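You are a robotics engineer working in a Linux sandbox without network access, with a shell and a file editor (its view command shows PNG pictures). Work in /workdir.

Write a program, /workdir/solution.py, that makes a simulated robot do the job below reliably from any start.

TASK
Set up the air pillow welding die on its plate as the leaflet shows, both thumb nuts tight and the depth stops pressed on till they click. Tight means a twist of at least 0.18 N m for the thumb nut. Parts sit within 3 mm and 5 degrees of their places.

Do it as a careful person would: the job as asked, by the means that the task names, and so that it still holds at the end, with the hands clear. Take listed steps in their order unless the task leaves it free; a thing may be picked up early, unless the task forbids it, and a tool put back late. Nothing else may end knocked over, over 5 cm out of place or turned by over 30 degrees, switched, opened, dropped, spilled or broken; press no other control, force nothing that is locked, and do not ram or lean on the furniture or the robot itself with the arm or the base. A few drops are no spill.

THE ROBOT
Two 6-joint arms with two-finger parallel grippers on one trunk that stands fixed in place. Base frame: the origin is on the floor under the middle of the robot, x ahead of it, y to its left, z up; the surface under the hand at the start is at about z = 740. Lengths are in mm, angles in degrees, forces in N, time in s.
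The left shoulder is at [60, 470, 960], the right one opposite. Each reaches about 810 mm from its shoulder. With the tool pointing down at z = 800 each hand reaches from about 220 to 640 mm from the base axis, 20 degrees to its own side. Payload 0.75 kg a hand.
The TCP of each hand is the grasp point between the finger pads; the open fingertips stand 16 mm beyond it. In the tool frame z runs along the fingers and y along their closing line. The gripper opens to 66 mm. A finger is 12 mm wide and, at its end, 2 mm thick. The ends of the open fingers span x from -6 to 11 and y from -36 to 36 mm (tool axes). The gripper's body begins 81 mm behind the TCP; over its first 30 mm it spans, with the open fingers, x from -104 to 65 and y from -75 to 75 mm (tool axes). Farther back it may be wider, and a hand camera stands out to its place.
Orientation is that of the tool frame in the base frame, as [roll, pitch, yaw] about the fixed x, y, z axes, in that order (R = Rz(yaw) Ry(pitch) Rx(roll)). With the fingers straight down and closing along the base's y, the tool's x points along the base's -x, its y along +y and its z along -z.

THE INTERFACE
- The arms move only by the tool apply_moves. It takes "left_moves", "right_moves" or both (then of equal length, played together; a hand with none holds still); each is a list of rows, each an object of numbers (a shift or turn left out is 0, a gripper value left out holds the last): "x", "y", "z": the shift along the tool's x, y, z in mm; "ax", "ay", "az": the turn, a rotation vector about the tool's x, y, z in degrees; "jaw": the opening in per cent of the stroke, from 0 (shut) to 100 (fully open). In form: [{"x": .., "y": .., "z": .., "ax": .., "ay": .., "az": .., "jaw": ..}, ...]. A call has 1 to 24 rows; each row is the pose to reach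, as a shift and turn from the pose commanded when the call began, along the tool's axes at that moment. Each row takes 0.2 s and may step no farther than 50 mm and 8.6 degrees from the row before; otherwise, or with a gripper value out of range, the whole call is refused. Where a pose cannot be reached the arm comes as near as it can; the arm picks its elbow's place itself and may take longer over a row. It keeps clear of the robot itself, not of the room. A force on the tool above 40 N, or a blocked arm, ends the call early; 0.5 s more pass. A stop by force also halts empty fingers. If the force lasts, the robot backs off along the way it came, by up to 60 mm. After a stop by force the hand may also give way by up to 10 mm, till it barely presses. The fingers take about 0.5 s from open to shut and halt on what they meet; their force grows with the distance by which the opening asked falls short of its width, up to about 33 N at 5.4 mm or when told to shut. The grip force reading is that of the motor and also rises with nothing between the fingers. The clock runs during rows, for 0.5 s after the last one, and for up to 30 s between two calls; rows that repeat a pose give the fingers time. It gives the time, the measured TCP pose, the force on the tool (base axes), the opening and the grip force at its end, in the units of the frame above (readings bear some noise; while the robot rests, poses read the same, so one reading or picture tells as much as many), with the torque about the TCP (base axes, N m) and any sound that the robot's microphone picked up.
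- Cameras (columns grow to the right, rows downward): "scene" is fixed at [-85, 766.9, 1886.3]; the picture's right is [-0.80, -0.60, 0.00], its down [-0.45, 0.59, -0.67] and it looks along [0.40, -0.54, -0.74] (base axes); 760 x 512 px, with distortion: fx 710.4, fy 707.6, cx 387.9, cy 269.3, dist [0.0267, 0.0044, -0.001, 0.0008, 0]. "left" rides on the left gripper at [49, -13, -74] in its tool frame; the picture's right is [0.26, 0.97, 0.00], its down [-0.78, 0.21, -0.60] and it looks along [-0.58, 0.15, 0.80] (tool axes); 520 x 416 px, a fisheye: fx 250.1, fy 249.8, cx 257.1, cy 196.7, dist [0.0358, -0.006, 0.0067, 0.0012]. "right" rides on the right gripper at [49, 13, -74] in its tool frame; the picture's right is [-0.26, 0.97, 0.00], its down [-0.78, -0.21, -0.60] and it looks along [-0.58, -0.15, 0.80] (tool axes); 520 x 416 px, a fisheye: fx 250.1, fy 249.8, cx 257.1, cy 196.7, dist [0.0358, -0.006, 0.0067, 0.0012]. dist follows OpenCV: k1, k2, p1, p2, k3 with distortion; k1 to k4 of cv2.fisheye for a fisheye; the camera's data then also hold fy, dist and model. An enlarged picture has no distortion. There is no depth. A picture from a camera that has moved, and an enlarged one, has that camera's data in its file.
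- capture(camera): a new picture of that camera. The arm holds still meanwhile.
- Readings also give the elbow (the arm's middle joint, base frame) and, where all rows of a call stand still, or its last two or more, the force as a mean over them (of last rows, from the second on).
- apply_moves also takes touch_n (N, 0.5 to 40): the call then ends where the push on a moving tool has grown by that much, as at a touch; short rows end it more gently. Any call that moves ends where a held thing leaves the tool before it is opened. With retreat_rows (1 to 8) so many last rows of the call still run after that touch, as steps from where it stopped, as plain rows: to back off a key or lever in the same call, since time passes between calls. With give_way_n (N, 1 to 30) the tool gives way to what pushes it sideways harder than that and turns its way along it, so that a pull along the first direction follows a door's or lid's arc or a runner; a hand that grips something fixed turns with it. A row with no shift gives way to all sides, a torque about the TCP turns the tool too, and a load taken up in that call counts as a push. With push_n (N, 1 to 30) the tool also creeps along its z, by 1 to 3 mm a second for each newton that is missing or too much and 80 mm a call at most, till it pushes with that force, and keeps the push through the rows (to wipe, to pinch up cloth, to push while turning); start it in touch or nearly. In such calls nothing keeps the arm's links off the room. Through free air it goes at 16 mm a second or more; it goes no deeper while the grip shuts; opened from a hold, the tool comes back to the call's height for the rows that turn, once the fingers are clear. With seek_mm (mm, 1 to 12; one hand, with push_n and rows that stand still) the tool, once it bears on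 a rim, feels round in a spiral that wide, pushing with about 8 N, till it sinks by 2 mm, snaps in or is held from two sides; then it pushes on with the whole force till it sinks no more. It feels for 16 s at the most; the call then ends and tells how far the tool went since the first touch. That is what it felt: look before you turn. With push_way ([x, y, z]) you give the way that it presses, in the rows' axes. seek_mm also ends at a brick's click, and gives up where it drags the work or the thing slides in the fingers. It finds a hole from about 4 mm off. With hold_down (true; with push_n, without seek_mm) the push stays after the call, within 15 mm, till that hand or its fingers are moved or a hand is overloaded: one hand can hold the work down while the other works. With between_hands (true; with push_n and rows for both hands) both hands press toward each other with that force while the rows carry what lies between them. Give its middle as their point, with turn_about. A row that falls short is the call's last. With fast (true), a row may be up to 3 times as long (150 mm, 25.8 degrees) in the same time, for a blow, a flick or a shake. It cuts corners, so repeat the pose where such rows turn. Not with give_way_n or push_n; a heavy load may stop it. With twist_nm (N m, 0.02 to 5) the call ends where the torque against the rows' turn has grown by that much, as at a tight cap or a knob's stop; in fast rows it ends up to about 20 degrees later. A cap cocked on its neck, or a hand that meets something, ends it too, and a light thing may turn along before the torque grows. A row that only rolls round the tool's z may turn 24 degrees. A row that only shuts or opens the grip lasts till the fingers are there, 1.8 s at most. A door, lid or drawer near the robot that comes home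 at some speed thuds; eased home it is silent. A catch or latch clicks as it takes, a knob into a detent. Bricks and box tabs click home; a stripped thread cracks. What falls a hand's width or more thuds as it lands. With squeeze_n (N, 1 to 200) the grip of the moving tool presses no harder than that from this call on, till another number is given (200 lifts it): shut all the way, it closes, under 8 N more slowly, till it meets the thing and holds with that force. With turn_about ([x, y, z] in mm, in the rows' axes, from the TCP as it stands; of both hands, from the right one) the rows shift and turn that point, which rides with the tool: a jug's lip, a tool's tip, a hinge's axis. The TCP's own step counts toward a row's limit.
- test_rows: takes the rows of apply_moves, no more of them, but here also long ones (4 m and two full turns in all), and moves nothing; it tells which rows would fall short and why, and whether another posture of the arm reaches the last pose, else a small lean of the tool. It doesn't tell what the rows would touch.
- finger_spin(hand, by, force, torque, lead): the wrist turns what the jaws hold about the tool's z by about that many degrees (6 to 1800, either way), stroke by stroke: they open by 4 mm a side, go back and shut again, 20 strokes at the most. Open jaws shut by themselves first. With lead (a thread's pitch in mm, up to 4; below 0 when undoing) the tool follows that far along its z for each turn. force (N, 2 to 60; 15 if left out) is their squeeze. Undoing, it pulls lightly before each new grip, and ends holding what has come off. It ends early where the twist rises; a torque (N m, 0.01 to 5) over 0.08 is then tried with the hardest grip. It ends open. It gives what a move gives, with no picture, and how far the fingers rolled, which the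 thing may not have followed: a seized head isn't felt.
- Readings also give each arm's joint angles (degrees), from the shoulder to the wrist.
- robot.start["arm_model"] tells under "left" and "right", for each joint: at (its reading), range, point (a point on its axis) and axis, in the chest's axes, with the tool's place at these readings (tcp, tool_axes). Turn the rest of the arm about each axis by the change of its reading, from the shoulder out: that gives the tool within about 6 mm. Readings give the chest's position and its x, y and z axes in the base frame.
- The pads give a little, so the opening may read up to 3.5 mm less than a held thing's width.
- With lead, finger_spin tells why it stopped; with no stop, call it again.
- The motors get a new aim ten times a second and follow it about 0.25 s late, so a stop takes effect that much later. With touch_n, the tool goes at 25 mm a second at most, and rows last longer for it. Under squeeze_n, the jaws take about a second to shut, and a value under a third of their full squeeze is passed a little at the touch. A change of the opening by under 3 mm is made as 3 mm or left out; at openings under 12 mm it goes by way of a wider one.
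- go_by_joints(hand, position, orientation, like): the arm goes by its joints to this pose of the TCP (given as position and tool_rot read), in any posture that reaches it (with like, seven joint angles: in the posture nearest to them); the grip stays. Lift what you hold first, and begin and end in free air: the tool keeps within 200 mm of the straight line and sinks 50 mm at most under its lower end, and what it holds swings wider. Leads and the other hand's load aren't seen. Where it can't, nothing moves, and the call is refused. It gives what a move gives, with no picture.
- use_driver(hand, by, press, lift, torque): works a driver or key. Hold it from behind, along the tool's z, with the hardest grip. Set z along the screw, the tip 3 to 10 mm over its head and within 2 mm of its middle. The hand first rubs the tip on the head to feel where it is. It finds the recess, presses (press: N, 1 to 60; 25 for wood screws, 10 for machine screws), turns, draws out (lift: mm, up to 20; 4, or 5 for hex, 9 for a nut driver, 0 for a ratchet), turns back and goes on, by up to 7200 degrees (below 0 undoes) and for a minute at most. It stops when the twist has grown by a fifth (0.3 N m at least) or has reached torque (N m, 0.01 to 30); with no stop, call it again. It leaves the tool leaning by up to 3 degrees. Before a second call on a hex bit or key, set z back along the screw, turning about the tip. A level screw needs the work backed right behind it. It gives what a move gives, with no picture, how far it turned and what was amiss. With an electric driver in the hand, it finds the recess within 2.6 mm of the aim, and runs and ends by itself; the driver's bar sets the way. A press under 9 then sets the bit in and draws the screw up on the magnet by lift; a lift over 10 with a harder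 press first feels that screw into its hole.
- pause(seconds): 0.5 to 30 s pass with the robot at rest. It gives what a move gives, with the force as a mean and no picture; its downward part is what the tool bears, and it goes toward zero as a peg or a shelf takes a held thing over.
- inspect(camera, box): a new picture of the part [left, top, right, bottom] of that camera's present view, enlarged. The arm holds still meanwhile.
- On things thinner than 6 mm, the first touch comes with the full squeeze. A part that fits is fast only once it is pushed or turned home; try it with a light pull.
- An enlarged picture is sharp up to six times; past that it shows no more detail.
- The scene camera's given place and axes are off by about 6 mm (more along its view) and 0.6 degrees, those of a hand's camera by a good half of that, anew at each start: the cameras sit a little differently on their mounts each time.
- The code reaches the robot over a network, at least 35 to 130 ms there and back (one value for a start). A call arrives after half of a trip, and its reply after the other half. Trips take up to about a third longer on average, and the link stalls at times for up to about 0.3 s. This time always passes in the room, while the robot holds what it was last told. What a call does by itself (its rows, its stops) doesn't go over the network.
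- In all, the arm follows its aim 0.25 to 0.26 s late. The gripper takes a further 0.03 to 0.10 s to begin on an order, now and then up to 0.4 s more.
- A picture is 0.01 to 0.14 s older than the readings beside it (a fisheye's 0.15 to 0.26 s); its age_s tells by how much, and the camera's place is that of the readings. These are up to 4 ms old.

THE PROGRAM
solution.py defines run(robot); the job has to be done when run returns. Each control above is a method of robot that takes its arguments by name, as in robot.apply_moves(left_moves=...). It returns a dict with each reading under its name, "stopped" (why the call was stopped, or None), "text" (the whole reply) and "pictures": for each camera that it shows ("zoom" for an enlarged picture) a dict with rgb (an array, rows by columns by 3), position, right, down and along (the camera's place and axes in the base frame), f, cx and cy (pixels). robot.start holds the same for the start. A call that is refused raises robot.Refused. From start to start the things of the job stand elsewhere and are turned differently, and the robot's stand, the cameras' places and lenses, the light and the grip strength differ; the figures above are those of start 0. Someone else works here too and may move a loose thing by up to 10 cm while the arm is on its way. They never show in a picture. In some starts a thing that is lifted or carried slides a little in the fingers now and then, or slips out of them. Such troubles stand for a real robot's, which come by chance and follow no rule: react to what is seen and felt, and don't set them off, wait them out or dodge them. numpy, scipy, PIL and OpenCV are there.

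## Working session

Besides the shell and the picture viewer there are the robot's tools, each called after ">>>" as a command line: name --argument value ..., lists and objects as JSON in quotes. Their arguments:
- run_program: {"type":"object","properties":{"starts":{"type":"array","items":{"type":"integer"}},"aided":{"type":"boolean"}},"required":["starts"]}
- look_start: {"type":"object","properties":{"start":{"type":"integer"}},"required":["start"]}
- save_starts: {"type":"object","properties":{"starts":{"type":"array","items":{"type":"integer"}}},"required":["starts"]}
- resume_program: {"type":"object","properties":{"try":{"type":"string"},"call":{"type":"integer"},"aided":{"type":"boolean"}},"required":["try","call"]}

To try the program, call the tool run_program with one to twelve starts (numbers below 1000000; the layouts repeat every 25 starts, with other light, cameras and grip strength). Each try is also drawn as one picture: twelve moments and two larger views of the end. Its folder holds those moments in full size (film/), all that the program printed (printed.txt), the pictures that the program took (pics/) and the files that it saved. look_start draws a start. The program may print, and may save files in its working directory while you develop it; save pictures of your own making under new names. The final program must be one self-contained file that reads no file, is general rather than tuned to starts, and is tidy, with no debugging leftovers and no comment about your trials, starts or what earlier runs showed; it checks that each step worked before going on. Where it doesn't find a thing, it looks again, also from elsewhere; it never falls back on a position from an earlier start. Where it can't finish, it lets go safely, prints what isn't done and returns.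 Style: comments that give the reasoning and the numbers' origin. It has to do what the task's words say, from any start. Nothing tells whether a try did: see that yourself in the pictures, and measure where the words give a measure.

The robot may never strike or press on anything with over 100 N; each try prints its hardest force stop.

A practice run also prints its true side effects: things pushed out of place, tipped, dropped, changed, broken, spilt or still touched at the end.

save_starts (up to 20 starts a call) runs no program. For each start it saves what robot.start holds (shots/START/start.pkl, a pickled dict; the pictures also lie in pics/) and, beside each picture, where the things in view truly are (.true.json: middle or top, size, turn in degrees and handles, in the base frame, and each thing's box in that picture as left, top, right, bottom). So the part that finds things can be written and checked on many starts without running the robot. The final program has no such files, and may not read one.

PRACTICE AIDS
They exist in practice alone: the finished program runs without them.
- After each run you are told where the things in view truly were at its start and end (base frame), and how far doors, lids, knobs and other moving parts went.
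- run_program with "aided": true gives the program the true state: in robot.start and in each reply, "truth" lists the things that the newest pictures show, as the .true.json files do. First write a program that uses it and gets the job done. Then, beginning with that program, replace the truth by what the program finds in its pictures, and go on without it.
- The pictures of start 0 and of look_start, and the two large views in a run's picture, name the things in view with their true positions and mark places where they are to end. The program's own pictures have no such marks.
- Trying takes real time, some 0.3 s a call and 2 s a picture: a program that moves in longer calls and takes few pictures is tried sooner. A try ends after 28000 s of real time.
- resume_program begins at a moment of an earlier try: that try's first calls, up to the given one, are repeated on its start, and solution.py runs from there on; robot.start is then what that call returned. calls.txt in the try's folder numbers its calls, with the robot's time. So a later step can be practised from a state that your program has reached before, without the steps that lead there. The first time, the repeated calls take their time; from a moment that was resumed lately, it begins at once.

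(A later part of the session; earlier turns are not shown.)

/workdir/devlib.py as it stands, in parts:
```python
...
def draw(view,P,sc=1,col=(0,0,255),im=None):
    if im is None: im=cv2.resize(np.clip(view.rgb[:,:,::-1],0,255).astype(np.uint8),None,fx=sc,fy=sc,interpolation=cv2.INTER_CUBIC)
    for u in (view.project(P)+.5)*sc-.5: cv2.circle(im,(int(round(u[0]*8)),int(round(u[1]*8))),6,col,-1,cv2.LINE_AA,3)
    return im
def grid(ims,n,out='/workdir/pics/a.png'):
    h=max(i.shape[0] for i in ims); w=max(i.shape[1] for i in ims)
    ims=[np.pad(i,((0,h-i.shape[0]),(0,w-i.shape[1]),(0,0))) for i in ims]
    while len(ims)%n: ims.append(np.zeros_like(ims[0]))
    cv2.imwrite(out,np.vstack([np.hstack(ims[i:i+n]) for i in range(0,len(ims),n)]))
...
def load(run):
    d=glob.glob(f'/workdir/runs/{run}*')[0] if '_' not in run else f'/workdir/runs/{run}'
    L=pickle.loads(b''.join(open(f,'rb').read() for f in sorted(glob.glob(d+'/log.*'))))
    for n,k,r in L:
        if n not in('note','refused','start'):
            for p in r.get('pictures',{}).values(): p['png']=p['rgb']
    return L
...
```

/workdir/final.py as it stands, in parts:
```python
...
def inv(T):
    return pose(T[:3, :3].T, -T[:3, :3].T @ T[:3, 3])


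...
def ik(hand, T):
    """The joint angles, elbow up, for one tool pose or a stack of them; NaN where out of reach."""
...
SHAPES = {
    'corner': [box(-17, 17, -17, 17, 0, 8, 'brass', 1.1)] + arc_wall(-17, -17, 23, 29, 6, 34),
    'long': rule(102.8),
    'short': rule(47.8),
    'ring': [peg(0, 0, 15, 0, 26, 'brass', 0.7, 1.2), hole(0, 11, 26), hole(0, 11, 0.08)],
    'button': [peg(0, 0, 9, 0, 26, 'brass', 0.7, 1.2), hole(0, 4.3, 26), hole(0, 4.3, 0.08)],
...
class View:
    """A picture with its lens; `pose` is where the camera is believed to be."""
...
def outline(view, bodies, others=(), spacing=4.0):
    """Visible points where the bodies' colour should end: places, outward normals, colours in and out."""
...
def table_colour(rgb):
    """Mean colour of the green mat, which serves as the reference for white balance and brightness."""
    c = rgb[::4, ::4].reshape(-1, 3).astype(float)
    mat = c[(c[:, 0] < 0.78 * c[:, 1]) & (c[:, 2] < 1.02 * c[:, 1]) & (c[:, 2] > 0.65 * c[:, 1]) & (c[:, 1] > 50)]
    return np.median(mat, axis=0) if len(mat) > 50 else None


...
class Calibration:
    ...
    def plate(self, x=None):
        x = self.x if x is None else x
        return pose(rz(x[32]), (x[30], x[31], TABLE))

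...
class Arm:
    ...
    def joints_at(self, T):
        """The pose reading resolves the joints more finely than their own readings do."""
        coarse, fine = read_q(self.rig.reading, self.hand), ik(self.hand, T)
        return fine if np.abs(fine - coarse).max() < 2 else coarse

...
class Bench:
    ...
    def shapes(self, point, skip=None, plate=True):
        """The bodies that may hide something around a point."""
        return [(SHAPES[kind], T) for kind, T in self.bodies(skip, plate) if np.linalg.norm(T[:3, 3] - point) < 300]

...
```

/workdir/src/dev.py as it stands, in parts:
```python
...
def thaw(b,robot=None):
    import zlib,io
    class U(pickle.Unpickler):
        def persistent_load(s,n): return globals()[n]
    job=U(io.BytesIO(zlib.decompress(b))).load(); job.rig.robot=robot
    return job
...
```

```bash
cd /workdir; cat > t48.py <<'E'
import pickle,os
S=pickle.load(open('seats.pkl','rb'))
os.makedirs('seatd',exist_ok=True)
for s in S: pickle.dump(s,open(f"seatd/{s['run']}_{s['i']:02d}.pk",'wb'))
print(len(S))
E
python t48.py && rm seats.pkl; cat src/job2.py; cat src/job3.py
```

```text
752


# ---------------------------------------------------------------- planning
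class Relief:
    """The height of all that stands on the table; top[m] has all things widened by a margin of m mm."""
    CORNER, SIZE = np.array([100.0, -700.0]), (450, 700)

    def __init__(self, bodies, clutter=None):
        top = np.full(self.SIZE, TABLE, np.float32) if clutter is None else clutter.copy()
        for kind, T in bodies:
            P = move(T, CLOUDS[kind])
            np.maximum.at(top, self.cells(P), P[:, 2].astype(np.float32))
        disc = lambda margin: cv2.getStructuringElement(cv2.MORPH_ELLIPSE, (margin + 1, margin + 1))
        self.top = {margin: cv2.dilate(top, disc(margin)) for margin in (2, 6, 12, 24)}

    @classmethod
    def cells(cls, P):
        return tuple(np.clip(np.rint((P[..., :2] - cls.CORNER) / CELL).astype(int), 0, np.array(cls.SIZE) - 1).T)

    @classmethod
    def grid(cls):
        return np.stack(np.meshgrid(*map(np.arange, cls.SIZE), indexing='ij'), -1) * CELL + cls.CORNER

    def gap(self, P, margin):
        return (P[:, 2] - self.top[margin][self.cells(P)]).min()


def hand_points(width):
    """Points on the fingers' wedges, and on the rest of the hand, in the tip frame."""
    shift = {s: np.array([0, s * width / 2, 0]) for s in (-1, 1)}
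    return (np.vstack([FINGER_CLOUD[s] + shift[s] for s in shift]),
            np.vstack([ROOT_CLOUD[s] + shift[s] for s in shift] + [BODY_CLOUD]))


class Hold:
    """A way to hold a part: the tip's pose in the part's frame, the width there, what it costs extra, and by how
    much wider the fingers come. A rough hold is only good for bringing the part to a free spot of the mat."""
    def __init__(self, T, width, extra=0.0, spare=14, rough=False):
        self.T, self.width, self.extra, self.spare, self.rough = T, width, extra, spare, rough
        self.tilt = round(np.degrees(np.arctan2(T[0, 2], -T[2, 2])))  # dev


def holds(height, width, tilts, azimuth=0):
    """Holds across a part's middle; a tilted fingertip stays higher, as its corner reaches lower."""
    return [Hold(pose(tool(azimuth, tilt), (0, 0, height + abs(tilt) / 15)), width) for tilt in tilts]


def holds_for_lying(kind):
    """Across a round part at any slant, and, only to bring it nearer, over its two ends."""
    radius, _, length = CLOUDS[kind].max(0)
    slants = (50, 70, 90, 110, 130, 140, -40, -50, -70, -90, -110, -130)
    by_ends = holds(radius - 3.5, 0, (0, 24, -24, 44, 50), 90)
    return ([Hold(pose(tool(0, slant), (0, 0, length / 2 + 1)) @ pose(p=(0, 0, 2.5)), 2 * radius) for slant in slants]
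            + [Hold(inv(TOPPLED[kind][0]) @ hold.T, length, 1) for hold in by_ends])


# Where the fingertips find room on each edge of a part's base: the way that they point, and their x and y.
FLANGES = {'corner': [(180, 10, 8), (-90, 8, 10), (0, -10, -7), (90, -7, -10), (225, 9, 9)],
           'long': [(90, 0, -1.5)], 'short': [(90, 0, -1.5)], 'bar': [(90, 0, -4)]}


def flange_holds(kind):
    """By the two faces of the base, on the edge that is uppermost when the part has toppled."""
    thickness = 10 if kind == 'bar' else 8
    return [Hold(pose(rz(way - 90) @ rx(90), (x, y, thickness / 2)) @ hold.T, thickness, spare=10, rough=True)
            for way, x, y in FLANGES[kind] for turn in (0, 180) for hold in holds(0, 0, (0, 20, -20, 40, 50), turn)]


def rough_holds(kind, T):
    """Holds from above on a part that lies anyhow: across where it is narrowest, best central and far down."""
    P = move(T, CLOUDS[kind])
    widths = np.array([np.ptp(P @ rz(a)[:, 1]) for a in range(0, 180, 5)])
    narrow = 5 * np.flatnonzero((widths < 50) & (widths < np.minimum(np.roll(widths, 1), np.roll(widths, -1)) + 0.15))
    # At the very end of its reach a hand can only come straight from its shoulder, and the jaws turn the part.
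    outward = [a for a in (bearing(hand, P.mean(0)) for hand in SIDE) if np.ptp(P @ rz(a)[:, 1]) < 50]
    for azimuth in [*narrow[::len(narrow) // 19 + 1], *outward]:
        frame = pose(rz(azimuth), P.mean(0))
        Q, back = move(inv(frame), P), inv(T) @ frame
        for share in (0, 0.15, -0.15, 0.3, -0.3):
            x = share * np.ptp(Q[:, 0])
            slab, narrower, wider = (Q[abs(Q[:, 0] - x) < half] for half in (5, 3, 10))
            taper = np.ptp(wider[:, 1]) - np.ptp(narrower[:, 1])  # the jaws would squeeze a wedge out
            for i, z in enumerate(np.arange(slab[:, 2].min() + 3, slab[:, 2].max() - 3.5, 4.5)):
                y = slab[slab[:, 2] > z, 1]
                for turn, tilt, spare in product((0, 180), (0, 20, -20, 40, 50, 53), (14, 7)):
                    # A little chance keeps a hold that has failed from being tried over and over.
                    extra = (0.7 * i + taper + abs(share) * 6 + abs(x) * MASS[kind] / 5 + abs(tilt) / 25 + 14 / spare
                             + 8 * (azimuth in outward) + CHANCE.random())
                    tip = pose(tool(turn, tilt), (x, (y.min() + y.max()) / 2, z + abs(tilt) / 15))
                    yield Hold(back @ tip, np.ptp(y), extra, spare, True)


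# In kg, from the parts' volumes in brass, aluminium and plastic.
MASS = {'corner': 0.13, 'long': 0.5, 'short': 0.23, 'ring': 0.07, 'button': 0.04, 'bar': 0.08, 'nut': 0.01,
        'stop': 0.01}
HOVER = 55  # a part this high clears the others, which are 34 mm high at most, by 21 mm
TILTS = (0, 8, -8, 16, -16, 24, -24, 32, -32, 38, 44, 50, 53)  # beyond these the hand's body would meet the table
# The fingertips reach well down a part, so that it may slide a little and still be held. A corner is held by
# the middle of its curved wall, where tilted fingers twist it; so a tilt costs extra there.
HOLDS = {
    'corner': [Hold(pose(tool(a, t), (1.4, 1.4, 19)), 6, abs(t) / 16 + 4 * (abs(t) > 24))
               for a in (135, -45) for t in TILTS[:11]],
    'long': holds(14, 6, TILTS), 'short': holds(14, 6, TILTS), 'bar': holds(3, 20, TILTS), 'nut': holds(3, 25, TILTS),
    'ring': holds(7, 30, TILTS), 'button': holds(7, 18, TILTS) + holds(12, 18, TILTS[-2:]),
    'stop': holds(7, 18, TILTS) + holds(11, 18, TILTS[-2:]),
}
LYING_HOLDS = {kind: flange_holds(kind) if kind in FLANGES else holds_for_lying(kind) for kind in HOLDS}


def like_turns(kind, T):
    """The turns after which a part at T looks as before. Lying, the two tubes are also the same end for end."""
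    if kind in LIKE_AFTER or abs(T[2, 2]) > 0.8:
        return np.array([pose(rz(a)) for a in range(0, 360, LIKE_AFTER.get(kind, 10))])
    ends = [np.eye(4)] + [pose(rx(180), (0, 0, 26))] * (kind in ('ring', 'button'))
    return np.array([end @ pose(rz(a)) for end in ends for a in (0, 180)])


class Step:
    """A part's pose over its seat: tipped by `angle` towards `way`, about the point `pivot` mm along that way,
    which is shifted along it and raised. The hand pushes along the way and downward with so many newtons."""
    def __init__(self, way, pivot, angle, shift, height, along=0.0, down=0.0):
        way = unit(np.r_[way[:2], 0.0])
        tipped = rotm(angle * np.cross([0, 0, 1], way))
        self.T = pose(tipped, (pivot + shift) * way + [0, 0, height]) @ pose(p=-pivot * way)
        self.angle, self.force = angle, along * way - [0, 0, down]


PIN_TOP = {'ring': 10, 'button': 12, 'stop': 12, 'bar': 21, 'nut': 11}  # how far pin, boss or stud stand over the seat


def way_in(kind, hand, seat):
    """The stages by which a part goes onto its seat. Each is a list of steps, the first of which is in free air.

    Pockets and holes are square-edged and only 0.6 to 1 mm wider than what goes in, which is less than the
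    arms can hit. So a part comes in tipped and some 2.5 mm off, dips its low edge in, is pushed up against the
    wall or pin and then set level. It is tipped towards the shoulder, since that saves reach.
    A step is written (angle, shift, height, force along, force down).
    """
    inward = move(inv(seat), SHOULDER[hand])
    across = np.array([0, np.sign(inward[1])])
    stage = lambda way, pivot, *steps: [Step(way, pivot, *step) for step in steps]
    level = (4, 0.5, 1.5, 3, 4), (0, 0.3, 0, 1.5, 5)
    if kind == 'corner':
        return [stage((1, 1), 24, (10, -3.2, 12), (10, -3.2, 3.5, 0, 1.5), (10, 0.5, 3, 4, 1.5), *level)]
    if kind in RULES:  # lengthwise first, to get between the corners' walls, which are 34 mm high
        half = CLOUDS[kind][:, 0].max()
        low, down = 35 - half * np.sin(np.radians(6.6)), half / 30  # a long rule takes more force to come level
        return [stage((1, 0), half, (6.6, -3.5, 38), (6.6, -3.5, low), (6.6, 1, low, 2), (0, 1, 27, 1, 2), (0, 0, 19)),
                stage(across, 8, (12, -2.5, 12), (12, -2.5, 5, 0, down), (12, 0.5, 4.5, 4, down), *level)]
    top = PIN_TOP[kind]
    on = (15, 2.3, top + 3), (15, 2.3, top - 0.5, 0, 1.5), (15, 0, top - 2, -2.5, 1.5), (5, 0, top - 3, -1.5, 2.5)
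    if kind == 'bar':  # between the long rules, onto the stud, then to either side of it to find the two pins
        sweep = (0, 0, 14, -0.5, 1), (0, 0.5, 10, 2), (0, 0.5, 8, 2, 2), (0, -0.5, 7, -3, 2)
        return [stage(across, 0, (15, 2.3, 31), *on, *sweep, (0, 0, 0, 0, 4))]
    return [stage(inward, 0, *on, (0, 0, top - 4, -0.5, 3), *[(0, 0, 0, 0, 3)] * (kind in ('ring', 'button')))]


class Place:
    """Where a part belongs in the plate's frame, and how the part lies there once it is in."""
    def __init__(self, kind, x, y, z, yaw=0):
        self.kind, self.T, self.seat = kind, pose(rz(yaw), (x, y, z)), None
        self.done = False


def leaflet():
    """The places in the leaflet's order; they follow from the plate's channel and pins."""
    corners = (1, 1, 0), (-1, 1, 90), (-1, -1, 180), (1, -1, -90)
    return ([Place('corner', 66 * i, 121 * j, 10, yaw) for i, j, yaw in corners]
            + [Place('long', 75 * s, 0, 10, -90 * s) for s in (1, -1)]
            + [Place('short', 0, 130 * s, 10, 90 - 90 * s) for s in (1, -1)]
            + [Place('ring', -26, 99, 18)]
            + [Place('button', x, 0, 18) for x in (0, 42, -42)]
            + [Place('bar', 0, y, 18) for y in (55, -55)]
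            + [Place('nut', 0, y, 28) for y in (55, -55)]
            + [Place('stop', 50 * s, 156 * s, 18) for s in (1, -1)])


class Way:
    """A cost, and the pose of a part at which a grip has it; the jaws first turn it by `skew` to that pose."""
    def __init__(self, cost=np.inf, T=None, skew=0):
        self.cost, self.T, self.skew = cost, T, skew


def cheapest(options):
    return min(options, key=lambda option: option.cost, default=Way())


def opening(hold, skew):
    """The opening to come with; it is wider for a part that lies askew between the fingers."""
    return min(hold.width + hold.spare + 0.8 * abs(skew), 66)


class Planner:
    """Rates grips, each a hand and a hold, on a part among the other things.

    Costs are on one scale, on which a tilt of 24 degrees or a near obstacle is 1 and a further carry is 2.
    """
    def __init__(self, cal, relief, kind):
        self.cal, self.relief, self.kind = cal, relief, kind

    def effort(self, hand, hold, poses):
        """What a hold costs, obstacles aside, in each like turn of a part at each of a stack of poses."""
        tips = poses[:, None] @ (like_turns(self.kind, poses[0]) @ hold.T)
        down = -tips[..., 2, 2]
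        return strain(self.cal.joints(hand, tips)) + np.where(down > 0.55, 6 * (1 - down ** 2), np.inf) + hold.extra

    def crowding(self, hand, tip, width):
        """What it costs to be close to other things, or to be at the end of reach just above."""
        tips, body = (move(tip, P) for P in hand_points(width))
        if self.relief.gap(tips, 2) < 0.5 or self.relief.gap(body, 6) < 6:
            return np.inf
        return (1.0 * (self.relief.gap(tips, 6) < 0.5) + 0.3 * (self.relief.gap(tips, 12) < 0.5)
                + 1.0 * (self.relief.gap(body, 12) < 14) + 0.1 * strain(self.cal.joints(hand, lifted(tip, HOVER))))

    def rate(self, hand, hold, poses, width):
        """The best like turn for a hold in which a part goes through some poses; the way has the first of them."""
        best, efforts = Way(), self.effort(hand, hold, np.array(poses)).mean(0)
        for effort, turn in sorted(zip(efforts, like_turns(self.kind, poses[0])), key=lambda pair: pair[0]):
            if effort >= best.cost:
                break
            cost = effort + max(self.crowding(hand, T @ turn @ hold.T, width) for T in poses)
            best = cheapest([best, Way(cost, poses[0] @ turn)])
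        return best

    def ways(self, grips, rate):
        return {grip: way for grip in grips for way in [rate(*grip)] if way.cost < np.inf}

    def at(self, grips, T, skew=0):
        return self.ways(grips, lambda hand, hold: self.rate(hand, hold, [T], opening(hold, skew)))

    def takes(self, grips, T):
        """Ways to take a part. One that is hard to get at is taken askew, as the jaws turn it when they shut."""
        best = {}
        for skew in (0, 15, -15, 30, -30):
            turned = spun(self.kind, T, skew)
            has_room = self.relief.gap(move(turned, CLOUDS[self.kind]), 2) > -2
            if skew == 0 or cheapest(best.values()).cost > 7 and has_room:
                for grip, way in self.at(grips, turned, skew).items():
                    best[grip] = cheapest([best.get(grip, Way()), Way(way.cost + abs(skew) / 8, way.T, skew)])
        return best

    def rough_takes(self, T):
        """Some of the best ways to take a part anyhow."""
        holds, ways = list(rough_holds(self.kind, T)), {}
        tips = T @ np.array([hold.T for hold in holds]).reshape(-1, 4, 4)
        efforts = [(effort + hold.extra, hand, hold) for hand in SIDE
                   for effort, hold in zip(strain(self.cal.joints(hand, tips)), holds) if effort < np.inf]
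        for effort, hand, hold in sorted(efforts, key=lambda entry: entry[0]):
            cost = effort + self.crowding(hand, T @ hold.T, opening(hold, 0)) if len(ways) < 20 else np.inf
            if cost < np.inf:
                ways[hand, hold] = Way(cost, T)
        return ways

    def seats(self, grips, T):
        """Ways to put a part on a seat, which it enters tipped."""
        tipped = {hand: T @ max(way_in(self.kind, hand, T)[-1][::-1], key=lambda step: step.angle).T for hand in SIDE}
        return self.ways(grips, lambda hand, hold: self.rate(hand, hold, [T, tipped[hand]], hold.width + 7))

    def anywhere(self, grips, spots, near, handy=520):
        """Ways to set a part down on whichever spot is best: not far from a point, and easy to reach again."""
        def rate(hand, hold):
            at = spots[:, :3, 3]
            far = np.linalg.norm(at - near, axis=1) / 300 + np.maximum(remoteness(at) - handy, 0) / 20
            bounds, best = far + self.effort(hand, hold, spots).min(1), Way()
            for tried, i in enumerate(np.argsort(bounds)[:80]):
                if bounds[i] >= best.cost or tried >= 8 and best.cost < np.inf:
                    break
                way = self.rate(hand, hold, [spots[i]], opening(hold, 0))
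                best = cheapest([best, Way(way.cost + far[i], way.T)])
            return best
        return self.ways(grips if len(spots) else [], rate)

    def least(self, ways, spots):
        """For each spot, a lower bound of the cost of a carry between there and one of the ways."""
        return np.min([way.cost + self.effort(*grip, spots).min(1) for grip, way in ways.items()], axis=0)


class Carry:
    """A grip with its ways at the start and at the end."""
    def __init__(self, grip, take, put):
        (self.hand, self.hold), self.take, self.end, self.cost = grip, take, put.T, take.cost + put.cost


def best_carry(takes, puts):
    return cheapest(Carry(grip, takes[grip], puts[grip]) for grip in takes if grip in puts)


# ---------------------------------------------------------------- the bench
def stand(hand, x, y, z, azimuth=0, tilt=0):
    """A pose given for the left hand, mirrored for the right one."""
    return pose(tool(azimuth * SIDE[hand], tilt), (x, y * SIDE[hand], z))


def raised(hand, T, height):
    """A tip pose that is higher, and as much nearer to the shoulder as the arm's length calls for."""
    T, inward = lifted(T, height), unit(np.r_[(SHOULDER[hand] - T[:3, 3])[:2], 0])
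    while reach(hand, T @ inv(TIP)) > 590:
        T = pose(p=5 * inward) @ T
    return T


NOTHING, NO_FORCE = np.zeros((0, 3)), np.zeros(3)
PARK = (280, 480, 960)  # in front of the shoulder, 220 mm over the table and out of the other arm's way
# Stands from which a hand's camera sees the middle of the table, its near edge, and that hand's side of it.
FAR_LOOKS = [(350, 150, 950), (440, 250, 950), (500, 130, 860, -45), (480, 140, 880, -130), (520, 40, 880, -60, 25)]
NEAR_LOOKS = [(380, 130, 860, -60), (330, 100, 860, -150), (280, 60, 880)]
SIDE_LOOKS = [(560, 270, 950), (680, 330, 900, -20, 30), (600, 430, 930, 0, 15), (470, 440, 950), (330, 430, 950),
              (300, 280, 950, 20)]
# The colours that rule out a part of a colour. Brass mirrors light, so pale does not rule it out.
RIVALS = {'brass': ('green', 'blue', 'red'), 'blue': ('green', 'red'), 'red': ('green', 'blue'),
          'pale': ('green', 'blue', 'red', 'brass')}


class Bench:
    """What stands where, and how the arms get about without touching it."""
    def __init__(self, robot):
        self.rig = Rig(robot)
        self.cal, self.arms = self.rig.cal, self.rig.arms
        self.loose, self.places = [], leaflet()
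        self.clutter = self.free = self.home = None

    def bodies(self, skip=None, plate=True):
        """Kind and pose of the loose parts, the seated parts and the plate."""
        return ([(p.kind, p.T) for p in self.loose if p is not skip]
                + [(p.kind, self.cal.plate() @ p.seat) for p in self.places if p.seat is not None and p is not skip]
                + [('plate', self.cal.plate())] * plate)

    def shapes(self, point, skip=None, plate=True):
        """The bodies that may hide something around a point."""
        return [(SHAPES[kind], T) for kind, T in self.bodies(skip, plate) if np.linalg.norm(T[:3, 3] - point) < 300]

    def relief(self, skip=None):
        return Relief(self.bodies(skip), self.clutter)

    def missing(self):
        """The kinds of which fewer are known than the leaflet still calls for."""
        return [kind for kind in HOLDS if sum(p.kind == kind for p in self.loose)
                < sum(p.kind == kind and p.seat is None for p in self.places)]

    def park(self, but=None):
        for hand, arm in self.arms.items():
            if arm is not but and np.linalg.norm(arm.tip[:3, 3] - stand(hand, *PARK)[:3, 3]) > 30:
                self.follow(arm, stand(hand, *PARK))

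    def travel(self, arm, T):
        self.park(but=arm)
        self.follow(arm, T)

    def follow(self, arm, T):
        """Goes to T by the joints, over higher waypoints where the straight way would come too low."""
        relief, here = self.relief(), arm.tip
        points = np.vstack([*hand_points(arm.width), arm.load.points() if arm.load else NOTHING])[::3]

        def clear(a, b):
            qa, qb = arm.joints_for(a), arm.joints_for(b)
            between = np.linspace(qa, qb, int(np.abs(qb - qa).max() / 1.5) + 3)[1:-1]
            return min(relief.gap(move(self.cal.tip(arm.hand, q), points), 12) for q in between) > 12

        for up, down in ((0, 0), (0, 25), (25, 0), (25, 25), (50, 50), (90, 90), (140, 140)):
            stops = [here] + [raised(arm.hand, here, up)] * (up > 0) + [raised(arm.hand, T, down)] * (down > 0) + [T]
            if clear(stops[up > 0], stops[-1 - (down > 0)]):
                break
        for stop in stops[1:]:
            if (arm.glide([(stop, NO_FORCE)], 25) if arm.load else arm.go(stop))['stopped']:
                raise Trouble('an arm was stopped on its way')

    def hover_over(self, point, sides, height):
        """Brings an open hand over a point, from so many sides in turn; yields its arm each time."""
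        relief, points, options = self.relief(), np.vstack(hand_points(66)), []
        for hand in SIDE:
            for azimuth in range(0, 360, 20):
                for tilt in (0, 15, 30, 45):
                    T = pose(tool(azimuth, tilt), point) @ pose(p=(0, 0, -height / np.cos(np.radians(tilt))))
                    cost = strain(self.cal.joints(hand, T)) + tilt / 30
                    if cost < np.inf and relief.gap(move(T, points), 12) > 10:
                        options.append((cost, azimuth, self.arms[hand], T))
        for _ in range(sides):
            if options:
                _, azimuth, arm, T = min(options, key=lambda option: option[0])
                options = [option for option in options if abs(wrap(option[1] - azimuth)) > 70]
                self.travel(arm, T)
                arm.jaws(66)
                yield arm

    def see_plate(self, views, held=()):
        return self.rig.see_plate(views, self.shapes(self.cal.plate()[:3, 3], plate=False) + list(held))

    def find_plate(self, view):
        """Searches a picture for a pale rectangle of the plate's size with mat around it."""
        P = np.dstack([Relief.grid()[::3, ::3], np.full((150, 234), TABLE + 16)])
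        seen, scores = votes([view], P), []
        offsets = np.stack(np.meshgrid(*[np.arange(-38, 39) * 3 * CELL] * 2, indexing='ij'), -1)
        for yaw in self.cal.x[32] + np.arange(-90, 90, 4):
            out = (np.abs(offsets @ rz(yaw)[:2, :2]) - [100, 172]).max(-1)
            score = sum(cv2.filter2D(image, -1, mask / mask.sum(), borderType=cv2.BORDER_CONSTANT) for image, mask in (
                (seen['pale'] + seen['brass'] - seen['green'], (out < 0) & (out > -40)),
                (seen['green'] - seen['pale'], (out > 0) & (out < 25))))
            scores.append((score.max(), *P[np.unravel_index(score.argmax(), score.shape)][:2], yaw))
        before = self.cal.x.copy(), self.cal.P.copy()
        self.cal.x[30:] = max(scores)[1:]
        self.cal.P[30:], self.cal.P[:, 30:] = 0, 0
        self.cal.loosen_plate(20, 5)
        if self.see_plate([view]):
            return True
        self.cal.x, self.cal.P = before
        return False

    def orient_plate(self, views):
        """Only the dark boss tells the plate's ends apart."""
        seen = votes(views, move(self.cal.plate(), np.array([[[-26, 99, 24], [26, -99, 24]]])))
        boss = (seen['dark'] - seen['pale'])[0]
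        self.cal.x[32] = wrap(self.cal.x[32] + 180 * (boss[0] < boss[1]))

    def calibrate_cameras(self):
        """Shows each camera its own fingers, wide open and nearly shut."""
        for hand, arm in self.arms.items():
            arm.go(stand(hand, *PARK))
        for arm in self.arms.values():
            arm.jaws(66)
            self.rig.see_fingers(arm.look())
            arm.jaws(20)
            self.rig.see_fingers(arm.look(arm.tip[:3, 3], 60))
            arm.jaws(66)

    def survey(self):
        """Looks at the plate, which also calibrates the arms, and then over all the table."""
        first, views, found = self.home is None, [], False
        near = not first and self.cal.plate()[0, 3] < 450
        self.park()
        self.cal.loosen_plate(3, 1)
        for hand, arm in self.arms.items():
            arm.jaws(66)
            for look in NEAR_LOOKS * (not first) + FAR_LOOKS + SIDE_LOOKS:
                arm.go(stand(hand, *look))
                views.append(arm.look())
                if look in (NEAR_LOOKS if near else FAR_LOOKS) or not found:
                    found |= self.see_plate(views[-1:]) or not found and self.find_plate(views[-1])
            arm.go(stand(hand, *PARK))
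        if not found:
            raise Trouble('the plate is not to be seen')
        views = [self.rig.place(view) for view in views]
        if first:
            self.orient_plate(views)
            self.home = self.cal.plate()
            self.find_standing(views)
        else:
            self.loose = [part for part in self.loose if self.measure(part, best_views(views, part.T[:3, 3]))]
        self.map_clutter(views)
        if self.missing():
            self.find_missing(views)
            self.map_clutter(views)

    def measure(self, part, views):
        """Fits a known part anew; False if it is not there."""
        frame = pose(p=np.r_[part.T[:2, 3], lowest(part.kind, part.T)])
        rest = inv(frame) @ part.T
        if frame[2, 3] < TABLE + 5:  # each fit begins at the mat, or the errors in height would add up
            frame[2, 3] = TABLE
        others = self.shapes(frame[:3, 3], part)
        fit = fit_pose(views, [(SHAPES[part.kind], rest)], frame, looseness(frame), others, (16, 8, 4, 2))
        note('spot', kind=part.kind, T0=part.T, T=fit.T @ rest, share=fit.share, count=fit.count)  # dev
        if fit.share < 0.5 or fit.count < 16:
            return False
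        part.T = grounded(part.kind, fit.T @ rest)
        return True

    def floor(self):
        """Points all over the mat and the plate, and which of them are on the plate's rim with the label."""
        P = np.dstack([Relief.grid(), np.full(Relief.SIZE, TABLE)])
        x, y, _ = np.moveaxis(move(inv(self.cal.plate()), P), -1, 0)
        on_plate = (abs(x) < 104) & (abs(y) < 176)
        P[on_plate, 2] += 18
        return P, on_plate & (x < -78) & (abs(y) < 95)

    def blobs(self, views, colour, height=4):
        """Patches at a height over the floor that show a colour from all sides and belong to no known part."""
        P, label = self.floor()
        known = self.bodies(plate=False)
        seen = votes(views, P + [0, 0, height], [(SHAPES[kind], T) for kind, T in known if COLOUR[kind] == colour])
        against = sum(seen[rival] for rival in RIVALS[colour]) + seen['pale'] * (P[..., 2] > TABLE)
        within = (P[..., 0] > 200) & (abs(P[..., 1]) < 660) & (remoteness(P) < 810)  # the table, as far as arms reach
        vacant = Relief(known).top[6] < P[..., 2] + height - 3
        mask = (seen[colour] > 1.2) & (against < 0.25 * seen[colour]) & within & vacant
        mask &= ~(label & (colour == 'brass') & (height < 10))  # the yellow label looks like brass
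        mask = cv2.morphologyEx(mask.astype(np.uint8), cv2.MORPH_CLOSE, np.ones((3, 3)))
        number, patches = cv2.connectedComponents(cv2.morphologyEx(mask, cv2.MORPH_OPEN, np.ones((3, 3))))
        cells = sorted((P[patches == i] for i in range(1, number)), key=len, reverse=True)
        # A stop covers 64 cells, a long rule on its side 1750.
        return [Blob(colour, c[:, :2], np.median(c[:, 2])) for c in cells if 15 < len(c) < 2500]

    def find_standing(self, views):
        """Finds the parts that stand upright on the mat; the survey's pictures are enough for these."""
        for blob in [blob for colour in RIVALS for blob in self.blobs(views, colour)]:
            guesses = [guess for kind in HOLDS if blob.may_be(kind) for guess in blob.rests(kind, [np.eye(4)])]
            part = identify(best_views(views, blob.middle), guesses, self.shapes(blob.middle))
            note('blob', colour=blob.colour, at=blob.middle, n=blob.size, found=(part.kind, part.share, part.count))  # dev
            self.loose += [part] * (part.share > 0.55)

    def find_missing(self, views):
        """Looks closely at whatever may be a missing part: on the floor first, then on top of other things."""
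        for colour, height in product(RIVALS, (4, 16, 28)):
            wanted = lambda: [kind for kind in self.missing() if COLOUR[kind] == colour]
            for blob in self.blobs(views, colour, height)[:6] if wanted() else []:
                kinds, others = [kind for kind in wanted() if blob.may_be(kind)], self.shapes(blob.middle)
                if not kinds:
                    continue
                close = [arm.look() for arm in self.hover_over(blob.middle, 3, 70 + height)]
                close += best_views(views, blob.middle, 4 - len(close))
                guesses = [guess for kind in kinds for guess in blob.rests(kind, [np.eye(4)] + TOPPLED[kind])]
                part = identify(close, guesses, others)
                rested = (part.kind, part.share, part.count)  # dev
                if part.share < 0.85:  # a freer fit always does a little better, so it has to win by a quarter
                    relief = Relief(self.bodies())
                    guesses = [guess for kind in kinds for guess in blob.tumbles(kind, close, others, relief)]
                    tumbled = identify(close, guesses, others)
                    part = tumbled if tumbled.score > 1.25 * part.score else part
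                note('close', colour=colour, height=height, at=blob.middle, n=blob.size, rested=rested, found=(part.kind, part.share, part.count), T=part.T, blob=dict(vars(blob)), views=[v.q for v in close], state=freeze(self))  # dev
                self.loose += [part] * (part.share > 0.45)

    def map_clutter(self, views):
        """Maps the bare mat and the things that are no parts: a spot is taken if no view shows mat there."""
        P = self.floor()[0] + [0, 0, 4]
        seen = votes(views, P)
        self.free = (seen['green'] > 0.5) | (Relief(self.bodies()).top[24] > TABLE + 1)
        other = (sum(seen.values()) > 0.8) & ~self.free & (P[..., 0] > 320) & (np.abs(P[..., 1]) < 560)
        other = cv2.morphologyEx(other.astype(np.uint8), cv2.MORPH_OPEN, np.ones((3, 3)))
        inward = cv2.distanceTransform(other, cv2.DIST_L2, 3)
        # An unknown thing is taken to be as high as a part at its edge, and to rise inward as the leaflet does.
        self.clutter = (TABLE + np.minimum(34 * (inward > 0) + 2.5 * CELL * inward, 300)).astype(np.float32)
        self.clutter[(P[..., 0] < 135) & (abs(P[..., 1]) < 250)] = TABLE + 400  # the robot's own trunk
```

```bash
cd /workdir; cat > t49.py <<'E'
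exec(open('devlib.py').read())
import collections
D=collections.defaultdict(list)
for f in sorted(glob.glob('seatd/*.pk')):
    s=pickle.load(open(f,'rb'))
    if not s['seats'] or not s['lowers']: continue
    k=s['lowers'][-1]['kind']
    D[k].append((s['run'],s['i'],s['lowers'][-1]['high'],s['seats'][0][0]['share'],s['seats'][-1][0]['share'],len(s['seats']),s['seats'][-1][0]['error'],s['lowers'][-1]['p'],s['loads'][-1][0]['d']))
pickle.dump(dict(D),open('seatsum.pk','wb'))
for k,v in D.items():
    h=np.array([x[2] for x in v]); sh=np.array([x[4] for x in v]); e=np.array([x[6] for x in v]); p=np.array([x[7] for x in v])
    print(k,len(v),'high',np.percentile(h,[0,5,50,95,100]),'share',np.percentile(sh,[0,2,10,50]),'looks>1',sum(x[5]>1 for x in v))
    print('   err max',np.abs(e).max(0),'p95',np.percentile(np.abs(e),95,axis=0))
    print('   p max',np.abs(p).max(0),'p95',np.percentile(np.abs(p),95,axis=0))
    for x in sorted(v,key=lambda x:-x[2])[:4]: print('    hi',x[0],x[1],round(x[2],2),round(x[4],2),x[6],'p',x[7],'d',x[8])
    for x in sorted(v,key=lambda x:x[4])[:4]: print('    sh',x[0],x[1],round(x[2],2),round(x[4],2),x[6])
E
python t49.py
```

```text
corner 191 high [-1.71 -1.11  0.11  1.35  4.15] share [0.45 0.5  0.56 0.68] looks>1 0
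   err max [1.57 1.59 2.97 3.6  3.38 2.08] p95 [1.   1.15 2.61 3.11 2.53 1.34]
   p max [1.87 1.94 4.15 0.47 0.48 0.39] p95 [1.38 1.31 1.54 0.37 0.31 0.29]
    hi 042_start37 1 4.15 0.67 [ 1.17  0.2   1.86 -1.5  -1.69  0.28] p [ 1.34  1.82  4.15 -0.07  0.08  0.28] d [-0.   -0.11 -0.03 -0.25 -0.14  0.05]
    hi 046_start119 0 2.89 0.77 [ 0.67  1.24  2.44 -0.37 -1.14 -1.01] p [-0.22  0.48  2.89  0.02  0.28  0.18] d [ 0.7  -0.72 -2.05 -0.44 -0.6  -2.93]
    hi 046_start117 2 2.86 0.45 [-1.57  1.    1.86  2.71 -0.47  2.08] p [ 1.68  1.09  2.86 -0.08 -0.09  0.31] d [ 0.25 -1.   -6.07 -0.56  0.88  0.04]
    hi 039_start37 2 2.15 0.75 [-0.7   0.57  2.3   2.03  1.69  1.05] p [ 0.98 -0.72  2.15 -0.38 -0.07  0.12] d [ 0.05  0.1  -0.04 -0.   -0.42 -0.01]
    sh 046_start117 2 2.86 0.45 [-1.57  1.    1.86  2.71 -0.47  2.08]
    sh 043_start77 0 0.7 0.49 [ 0.79 -0.85  1.23 -2.75 -1.78  0.98]
    sh 039_start40 0 -0.91 0.5 [ 0.12 -0.86  0.85 -2.34 -2.1   1.91]
    sh 043_start90 1 -0.39 0.5 [ 0.78 -0.18  1.46 -1.98 -2.45  1.24]
long 94 high [-3.4  -1.52  0.47  2.07  4.71] share [0.36 0.37 0.52 0.7 ] looks>1 5
   err max [0.14 0.89 3.9  4.78 1.28 0.21] p95 [0.07 0.69 3.76 4.34 1.   0.16]
   p max [3.09 2.35 4.71 0.51 0.71 0.29] p95 [1.97 1.66 2.31 0.33 0.46 0.26]
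    hi 039_start26 5 4.71 0.99 [ 0.04  0.3   3.85 -1.98  0.53  0.05] p [-0.56  1.52  4.71 -0.15 -0.1  -0.07] d [ 0.   -0.85 -0.11  0.23 -0.77 -0.23]
    hi 046_start119 4 3.11 0.68 [-0.02 -0.23  2.97 -4.78  0.25  0.06] p [ 0.27 -0.35  3.11  0.29 -0.22 -0.11] d [-0.   -0.12 -0.02 -0.01 -0.01  0.35]
    hi 046_start117 4 2.43 0.74 [ 0.01 -0.13  3.16 -2.93  0.22  0.07] p [-0.18 -0.54  2.43  0.51 -0.19  0.05] d [-0.    0.18  0.01 -0.02  0.   -0.07]
    hi 039_start39 5 2.29 0.36 [ 0.    0.54  0.1  -3.05  0.   -0.02] p [ 0.56  0.54  2.29 -0.17  0.14 -0.15] d [0.02 0.16 0.06 0.26 0.31 0.02]
    sh 039_start42 5 1.33 0.36 [-0.    0.69  0.13 -2.78 -0.   -0.07]
    sh 039_start39 5 2.29 0.36 [ 0.    0.54  0.1  -3.05  0.   -0.02]
    sh 046_start116 4 0.91 0.37 [-0.    0.73  0.14 -1.45 -0.01 -0.02]
    sh 042_start61 5 0.65 0.38 [-0.   -0.24  0.46  1.47 -0.3  -0.16]
short 94 high [-1.28 -0.83  0.11  1.73  3.54] share [0.56 0.6  0.7  0.87] looks>1 1
   err max [2.11 1.36 5.1  3.68 2.31 1.12] p95 [1.52 0.98 4.53 3.57 1.74 0.31]
   p max [2.16 1.66 3.54 0.48 0.38 0.4 ] p95 [1.98 1.32 1.73 0.35 0.33 0.29]
    hi 043_start81 6 3.54 0.83 [ 0.53 -0.27  4.53 -0.91 -1.16 -0.21] p [ 0.64  0.63  3.54 -0.18  0.25 -0.26] d [-1.42 -1.1  -0.76  0.5  -0.47 -0.95]
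    hi 039_start44 7 2.59 0.56 [-1.69 -0.83  0.6   3.28 -0.1  -0.03] p [-0.53  0.04  2.59 -0.48  0.03 -0.31] d [ 0.17  0.12 -0.03 -0.52  0.27  0.13]
    hi 043_start92 7 2.53 0.64 [ 0.23 -1.02  0.17  3.47  0.01 -0.21] p [ 0.01 -0.26  2.53 -0.19  0.14  0.05] d [-0.66  0.35 -0.04  0.25 -0.09 -0.23]
    hi 039_start26 7 2.44 0.7 [ 1.01 -0.37  1.72  3.6  -0.52  0.04] p [-0.11 -0.08  2.44 -0.05 -0.    0.  ] d [-0.12  0.09  0.   -0.63  0.07 -0.19]
    sh 039_start44 7 2.59 0.56 [-1.69 -0.83  0.6   3.28 -0.1  -0.03]
    sh 043_start90 6 -0.69 0.57 [ 0.79  0.62  2.37  0.23 -0.82 -1.12]
    sh 042_start56 7 1.04 0.6 [ 0.41 -0.92  0.16  3.56  0.03  0.03]
    sh 043_start81 7 0.92 0.61 [ 2.11 -0.23  3.83 -0.83  0.62 -0.26]
ring 47 high [-0.62 -0.34  0.85  1.64  1.83] share [0.7  0.78 0.88 0.93] looks>1 0
   err max [0.92 0.87 0.97 0.36 1.08 0.39] p95 [0.78 0.67 0.83 0.34 0.51 0.27]
   p max [1.34 1.84 1.83 0.34 0.38 0.27] p95 [1.24 1.39 1.64 0.31 0.32 0.24]
    hi 046_start104 8 1.83 0.89 [-0.33  0.01  0.63 -0.21  0.02 -0.12] p [-0.26  1.09  1.83 -0.02 -0.03 -0.06] d [ 0.12  0.07 -3.9  -0.05  0.03  0.09]
    hi 043_start94 8 1.7 0.9 [-0.43 -0.    0.51 -0.33  0.2  -0.13] p [-0.1   0.9   1.7  -0.26 -0.16  0.09] d [ 0.09  0.1  -0.24  0.08 -0.04 -0.19]
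    hi 046_start118 8 1.65 0.88 [-0.49  0.2   0.59 -0.35  0.18  0.04] p [-0.65  0.19  1.65 -0.19 -0.28  0.17] d [ 0.04  0.04 -0.61 -0.14 -0.05 -0.17]
    hi 043_start93 8 1.64 0.79 [-0.23  0.67  0.8   0.2  -1.08 -0.01] p [-0.69 -0.1   1.64 -0.33 -0.17 -0.22] d [ 0.09  0.12 -0.05  0.46  0.01 -0.22]
    sh 039_start38 8 -0.38 0.7 [-0.55  0.36 -0.   -0.05 -0.22 -0.1 ]
    sh 043_start93 8 1.64 0.79 [-0.23  0.67  0.8   0.2  -1.08 -0.01]
    sh 046_start119 8 1.18 0.85 [-0.44  0.25  0.79 -0.3   0.    0.05]
    sh 042_start30 8 0.31 0.88 [-0.45  0.67  0.59 -0.17  0.16 -0.13]
button 141 high [-1.9  -0.76  0.72  1.76  2.51] share [0.79 0.85 0.88 0.96] looks>1 0
   err max [0.86 0.91 0.95 0.5  1.46 0.59] p95 [0.61 0.7  0.68 0.36 1.21 0.37]
   p max [2.92 1.88 2.51 0.59 0.49 0.58] p95 [1.7  1.41 1.85 0.38 0.32 0.28]
    hi 039_start37 10 2.51 0.94 [0.22 0.05 0.8  0.36 0.81 0.02] p [-1.27  1.08  2.51  0.24 -0.2   0.19] d [ 0.   -0.01 -0.09  0.05  0.14  0.07]
    hi 039_start30 10 2.38 0.9 [-0.14  0.03  0.89  0.33  0.94 -0.04] p [-1.34  1.29  2.38  0.27 -0.31 -0.01] d [-0.04 -0.03  0.1  -0.06  0.19 -0.02]
    hi 043_start37 10 2.22 0.91 [ 0.22 -0.12  0.86  0.31  0.84  0.04] p [-1.18  0.91  2.22  0.21 -0.1  -0.08] d [ 0.02  0.03 -0.13  0.14  0.16  0.03]
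    hi 043_start80 10 2.11 0.9 [ 0.14  0.57  0.73  0.29  0.94 -0.18] p [-0.93  0.69  2.11 -0.02 -0.15  0.14] d [ 0.01  0.02 -0.1   0.14  0.39 -0.05]
    sh 046_start118 11 1.75 0.79 [-0.03  0.58  0.58 -0.08 -0.08  0.11]
    sh 046_start100 10 0.74 0.82 [0.07 0.11 0.23 0.08 0.21 0.06]
    sh 046_start104 10 0.11 0.84 [-0.48  0.02  0.06  0.13  0.51 -0.02]
    sh 039_start38 11 1.67 0.85 [-0.06 -0.33  0.53  0.25  0.08  0.1 ]
bar 93 high [-0.48 -0.29  0.35  1.36  4.16] share [0.88 0.92 0.95 0.97] looks>1 0
   err max [0.96 1.41 1.58 3.01 1.38 0.49] p95 [0.82 0.82 1.26 1.91 0.49 0.26]
   p max [1.3  1.59 4.16 0.33 0.36 0.39] p95 [1.09 0.9  1.36 0.27 0.2  0.21]
    hi 046_start100 13 4.16 0.97 [ 0.3  -0.11  0.43 -0.36  0.19  0.28] p [-0.18  0.48  4.16  0.14 -0.07  0.19] d [-0.03  0.11 -0.1   0.31  0.05  0.01]
    hi 042_start30 12 1.89 0.96 [ 0.48  0.45  0.92 -1.94 -0.42 -0.02] p [-0.06  1.16  1.89  0.19 -0.08 -0.03] d [-0.25 -0.08  0.12 -0.58  0.25 -0.05]
    hi 039_start38 12 1.46 0.94 [ 0.09 -0.7   1.07 -0.78 -0.47 -0.  ] p [-0.39  0.9   1.46  0.11  0.17  0.06] d [-0.2  -0.01  0.35 -0.27  0.19  0.04]
    hi 042_start56 12 1.44 0.99 [-0.12  0.58  1.39 -0.1   0.38 -0.01] p [-0.4   0.54  1.44  0.07 -0.03  0.12] d [ 0.04  0.08  0.15 -0.07  0.2  -0.13]
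    sh 039_start39 13 -0.32 0.88 [ 0.52 -0.22 -0.1  -0.41  0.19 -0.13]
    sh 046_start111 13 -0.44 0.9 [-0.3  -0.68 -0.4  -0.37  0.13 -0.04]
    sh 043_start78 12 0.59 0.92 [-0.26 -1.2   0.8  -2.94 -0.7   0.22]
    sh 042_start53 12 0.95 0.93 [ 0.49  0.35  0.25 -0.73 -0.2  -0.09]
nut 92 high [-1.7  -0.8   0.29  1.58  2.02] share [0.66 0.67 0.7  0.73] looks>1 92
   err max [0.88 0.72 0.76 1.16 0.81 0.27] p95 [0.67 0.55 0.6  0.74 0.54 0.18]
   p max [1.58 2.22 9.02 0.73 0.69 0.87] p95 [1.34 1.48 8.58 0.56 0.38 0.42]
    hi 039_start33 14 2.02 0.67 [ 0.46  0.25 -0.12 -0.6  -0.46  0.03] p [-1.32  1.01  9.02  0.37 -0.08 -0.07] d [ 0.28 -0.   -0.38  0.54  2.27 -0.03]
    hi 043_start81 15 2.01 0.73 [-0.33  0.09 -0.39 -0.38  0.34  0.1 ] p [-0.7   2.22  9.01  0.52 -0.4   0.28] d [ 0.19 -0.04 -0.09  0.06  1.38 -0.02]
    hi 042_start33 14 1.77 0.67 [ 0.72  0.21 -0.2  -0.31 -0.21  0.12] p [ 0.29  0.15  8.77  0.47 -0.12 -0.01] d [ 0.26 -0.14 -0.65  0.22  4.82 -0.08]
    hi 043_start90 15 1.7 0.72 [-0.23  0.22 -0.64 -0.09  0.04 -0.02] p [-0.88  1.4   8.7   0.72 -0.27  0.  ] d [ 0.18 -0.05 -0.22  0.17  0.86 -0.02]
    sh 039_start26 15 0.11 0.66 [-0.06  0.48  0.23 -0.13 -0.33  0.02]
    sh 042_start33 14 1.77 0.67 [ 0.72  0.21 -0.2  -0.31 -0.21  0.12]
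    sh 039_start43 15 0.77 0.67 [-0.24  0.46 -0.5   0.08 -0.04  0.1 ]
    sh 039_start33 14 2.02 0.67 [ 0.46  0.25 -0.12 -0.6  -0.46  0.03]
```

```bash
cd /workdir; cat > t50.py <<'E'
exec(open('devlib.py').read())
def setup(f,k=0):
    s=pickle.load(open(f,'rb')); job=thaw(s['state']); place=job.places[s['i']]
    V=[]
    for h,p,w,n in s['seats'][k][1]:
        p=dict(p); p['rgb']=cv2.imdecode(p['png'],1)
        if not V: mat=table_colour(p['rgb']); mat=job.arms[h].mat if mat is None else mat
        v=View(p,mat=mat); v.hand=h; v.width=w
        T=v.given@inv(job.cal.mount[h]); v.q=ik(h,T); 
        q=job.arms[h].joints_at(T)
        v.q=q
        V.append(job.rig.place(v))
    return s,job,place,V
if __name__=='__main__' and len(sys.argv)>1:
    ims=[]
    for name in sys.argv[1:]:
        s,job,place,V=setup(f'seatd/{name}.pk')
        seat=job.cal.plate()@place.seat; others=job.shapes(seat[:3,3],place)
        for v in V:
            P=outline(v,[(SHAPES[place.kind],seat)],v.fingers+others)[0]
            ims.append(draw(v,P,1))
    grid(ims,4)
E
python t50.py 046_start117_02 043_start77_00 042_start37_01 046_start119_00
```

```text
(no output)
```

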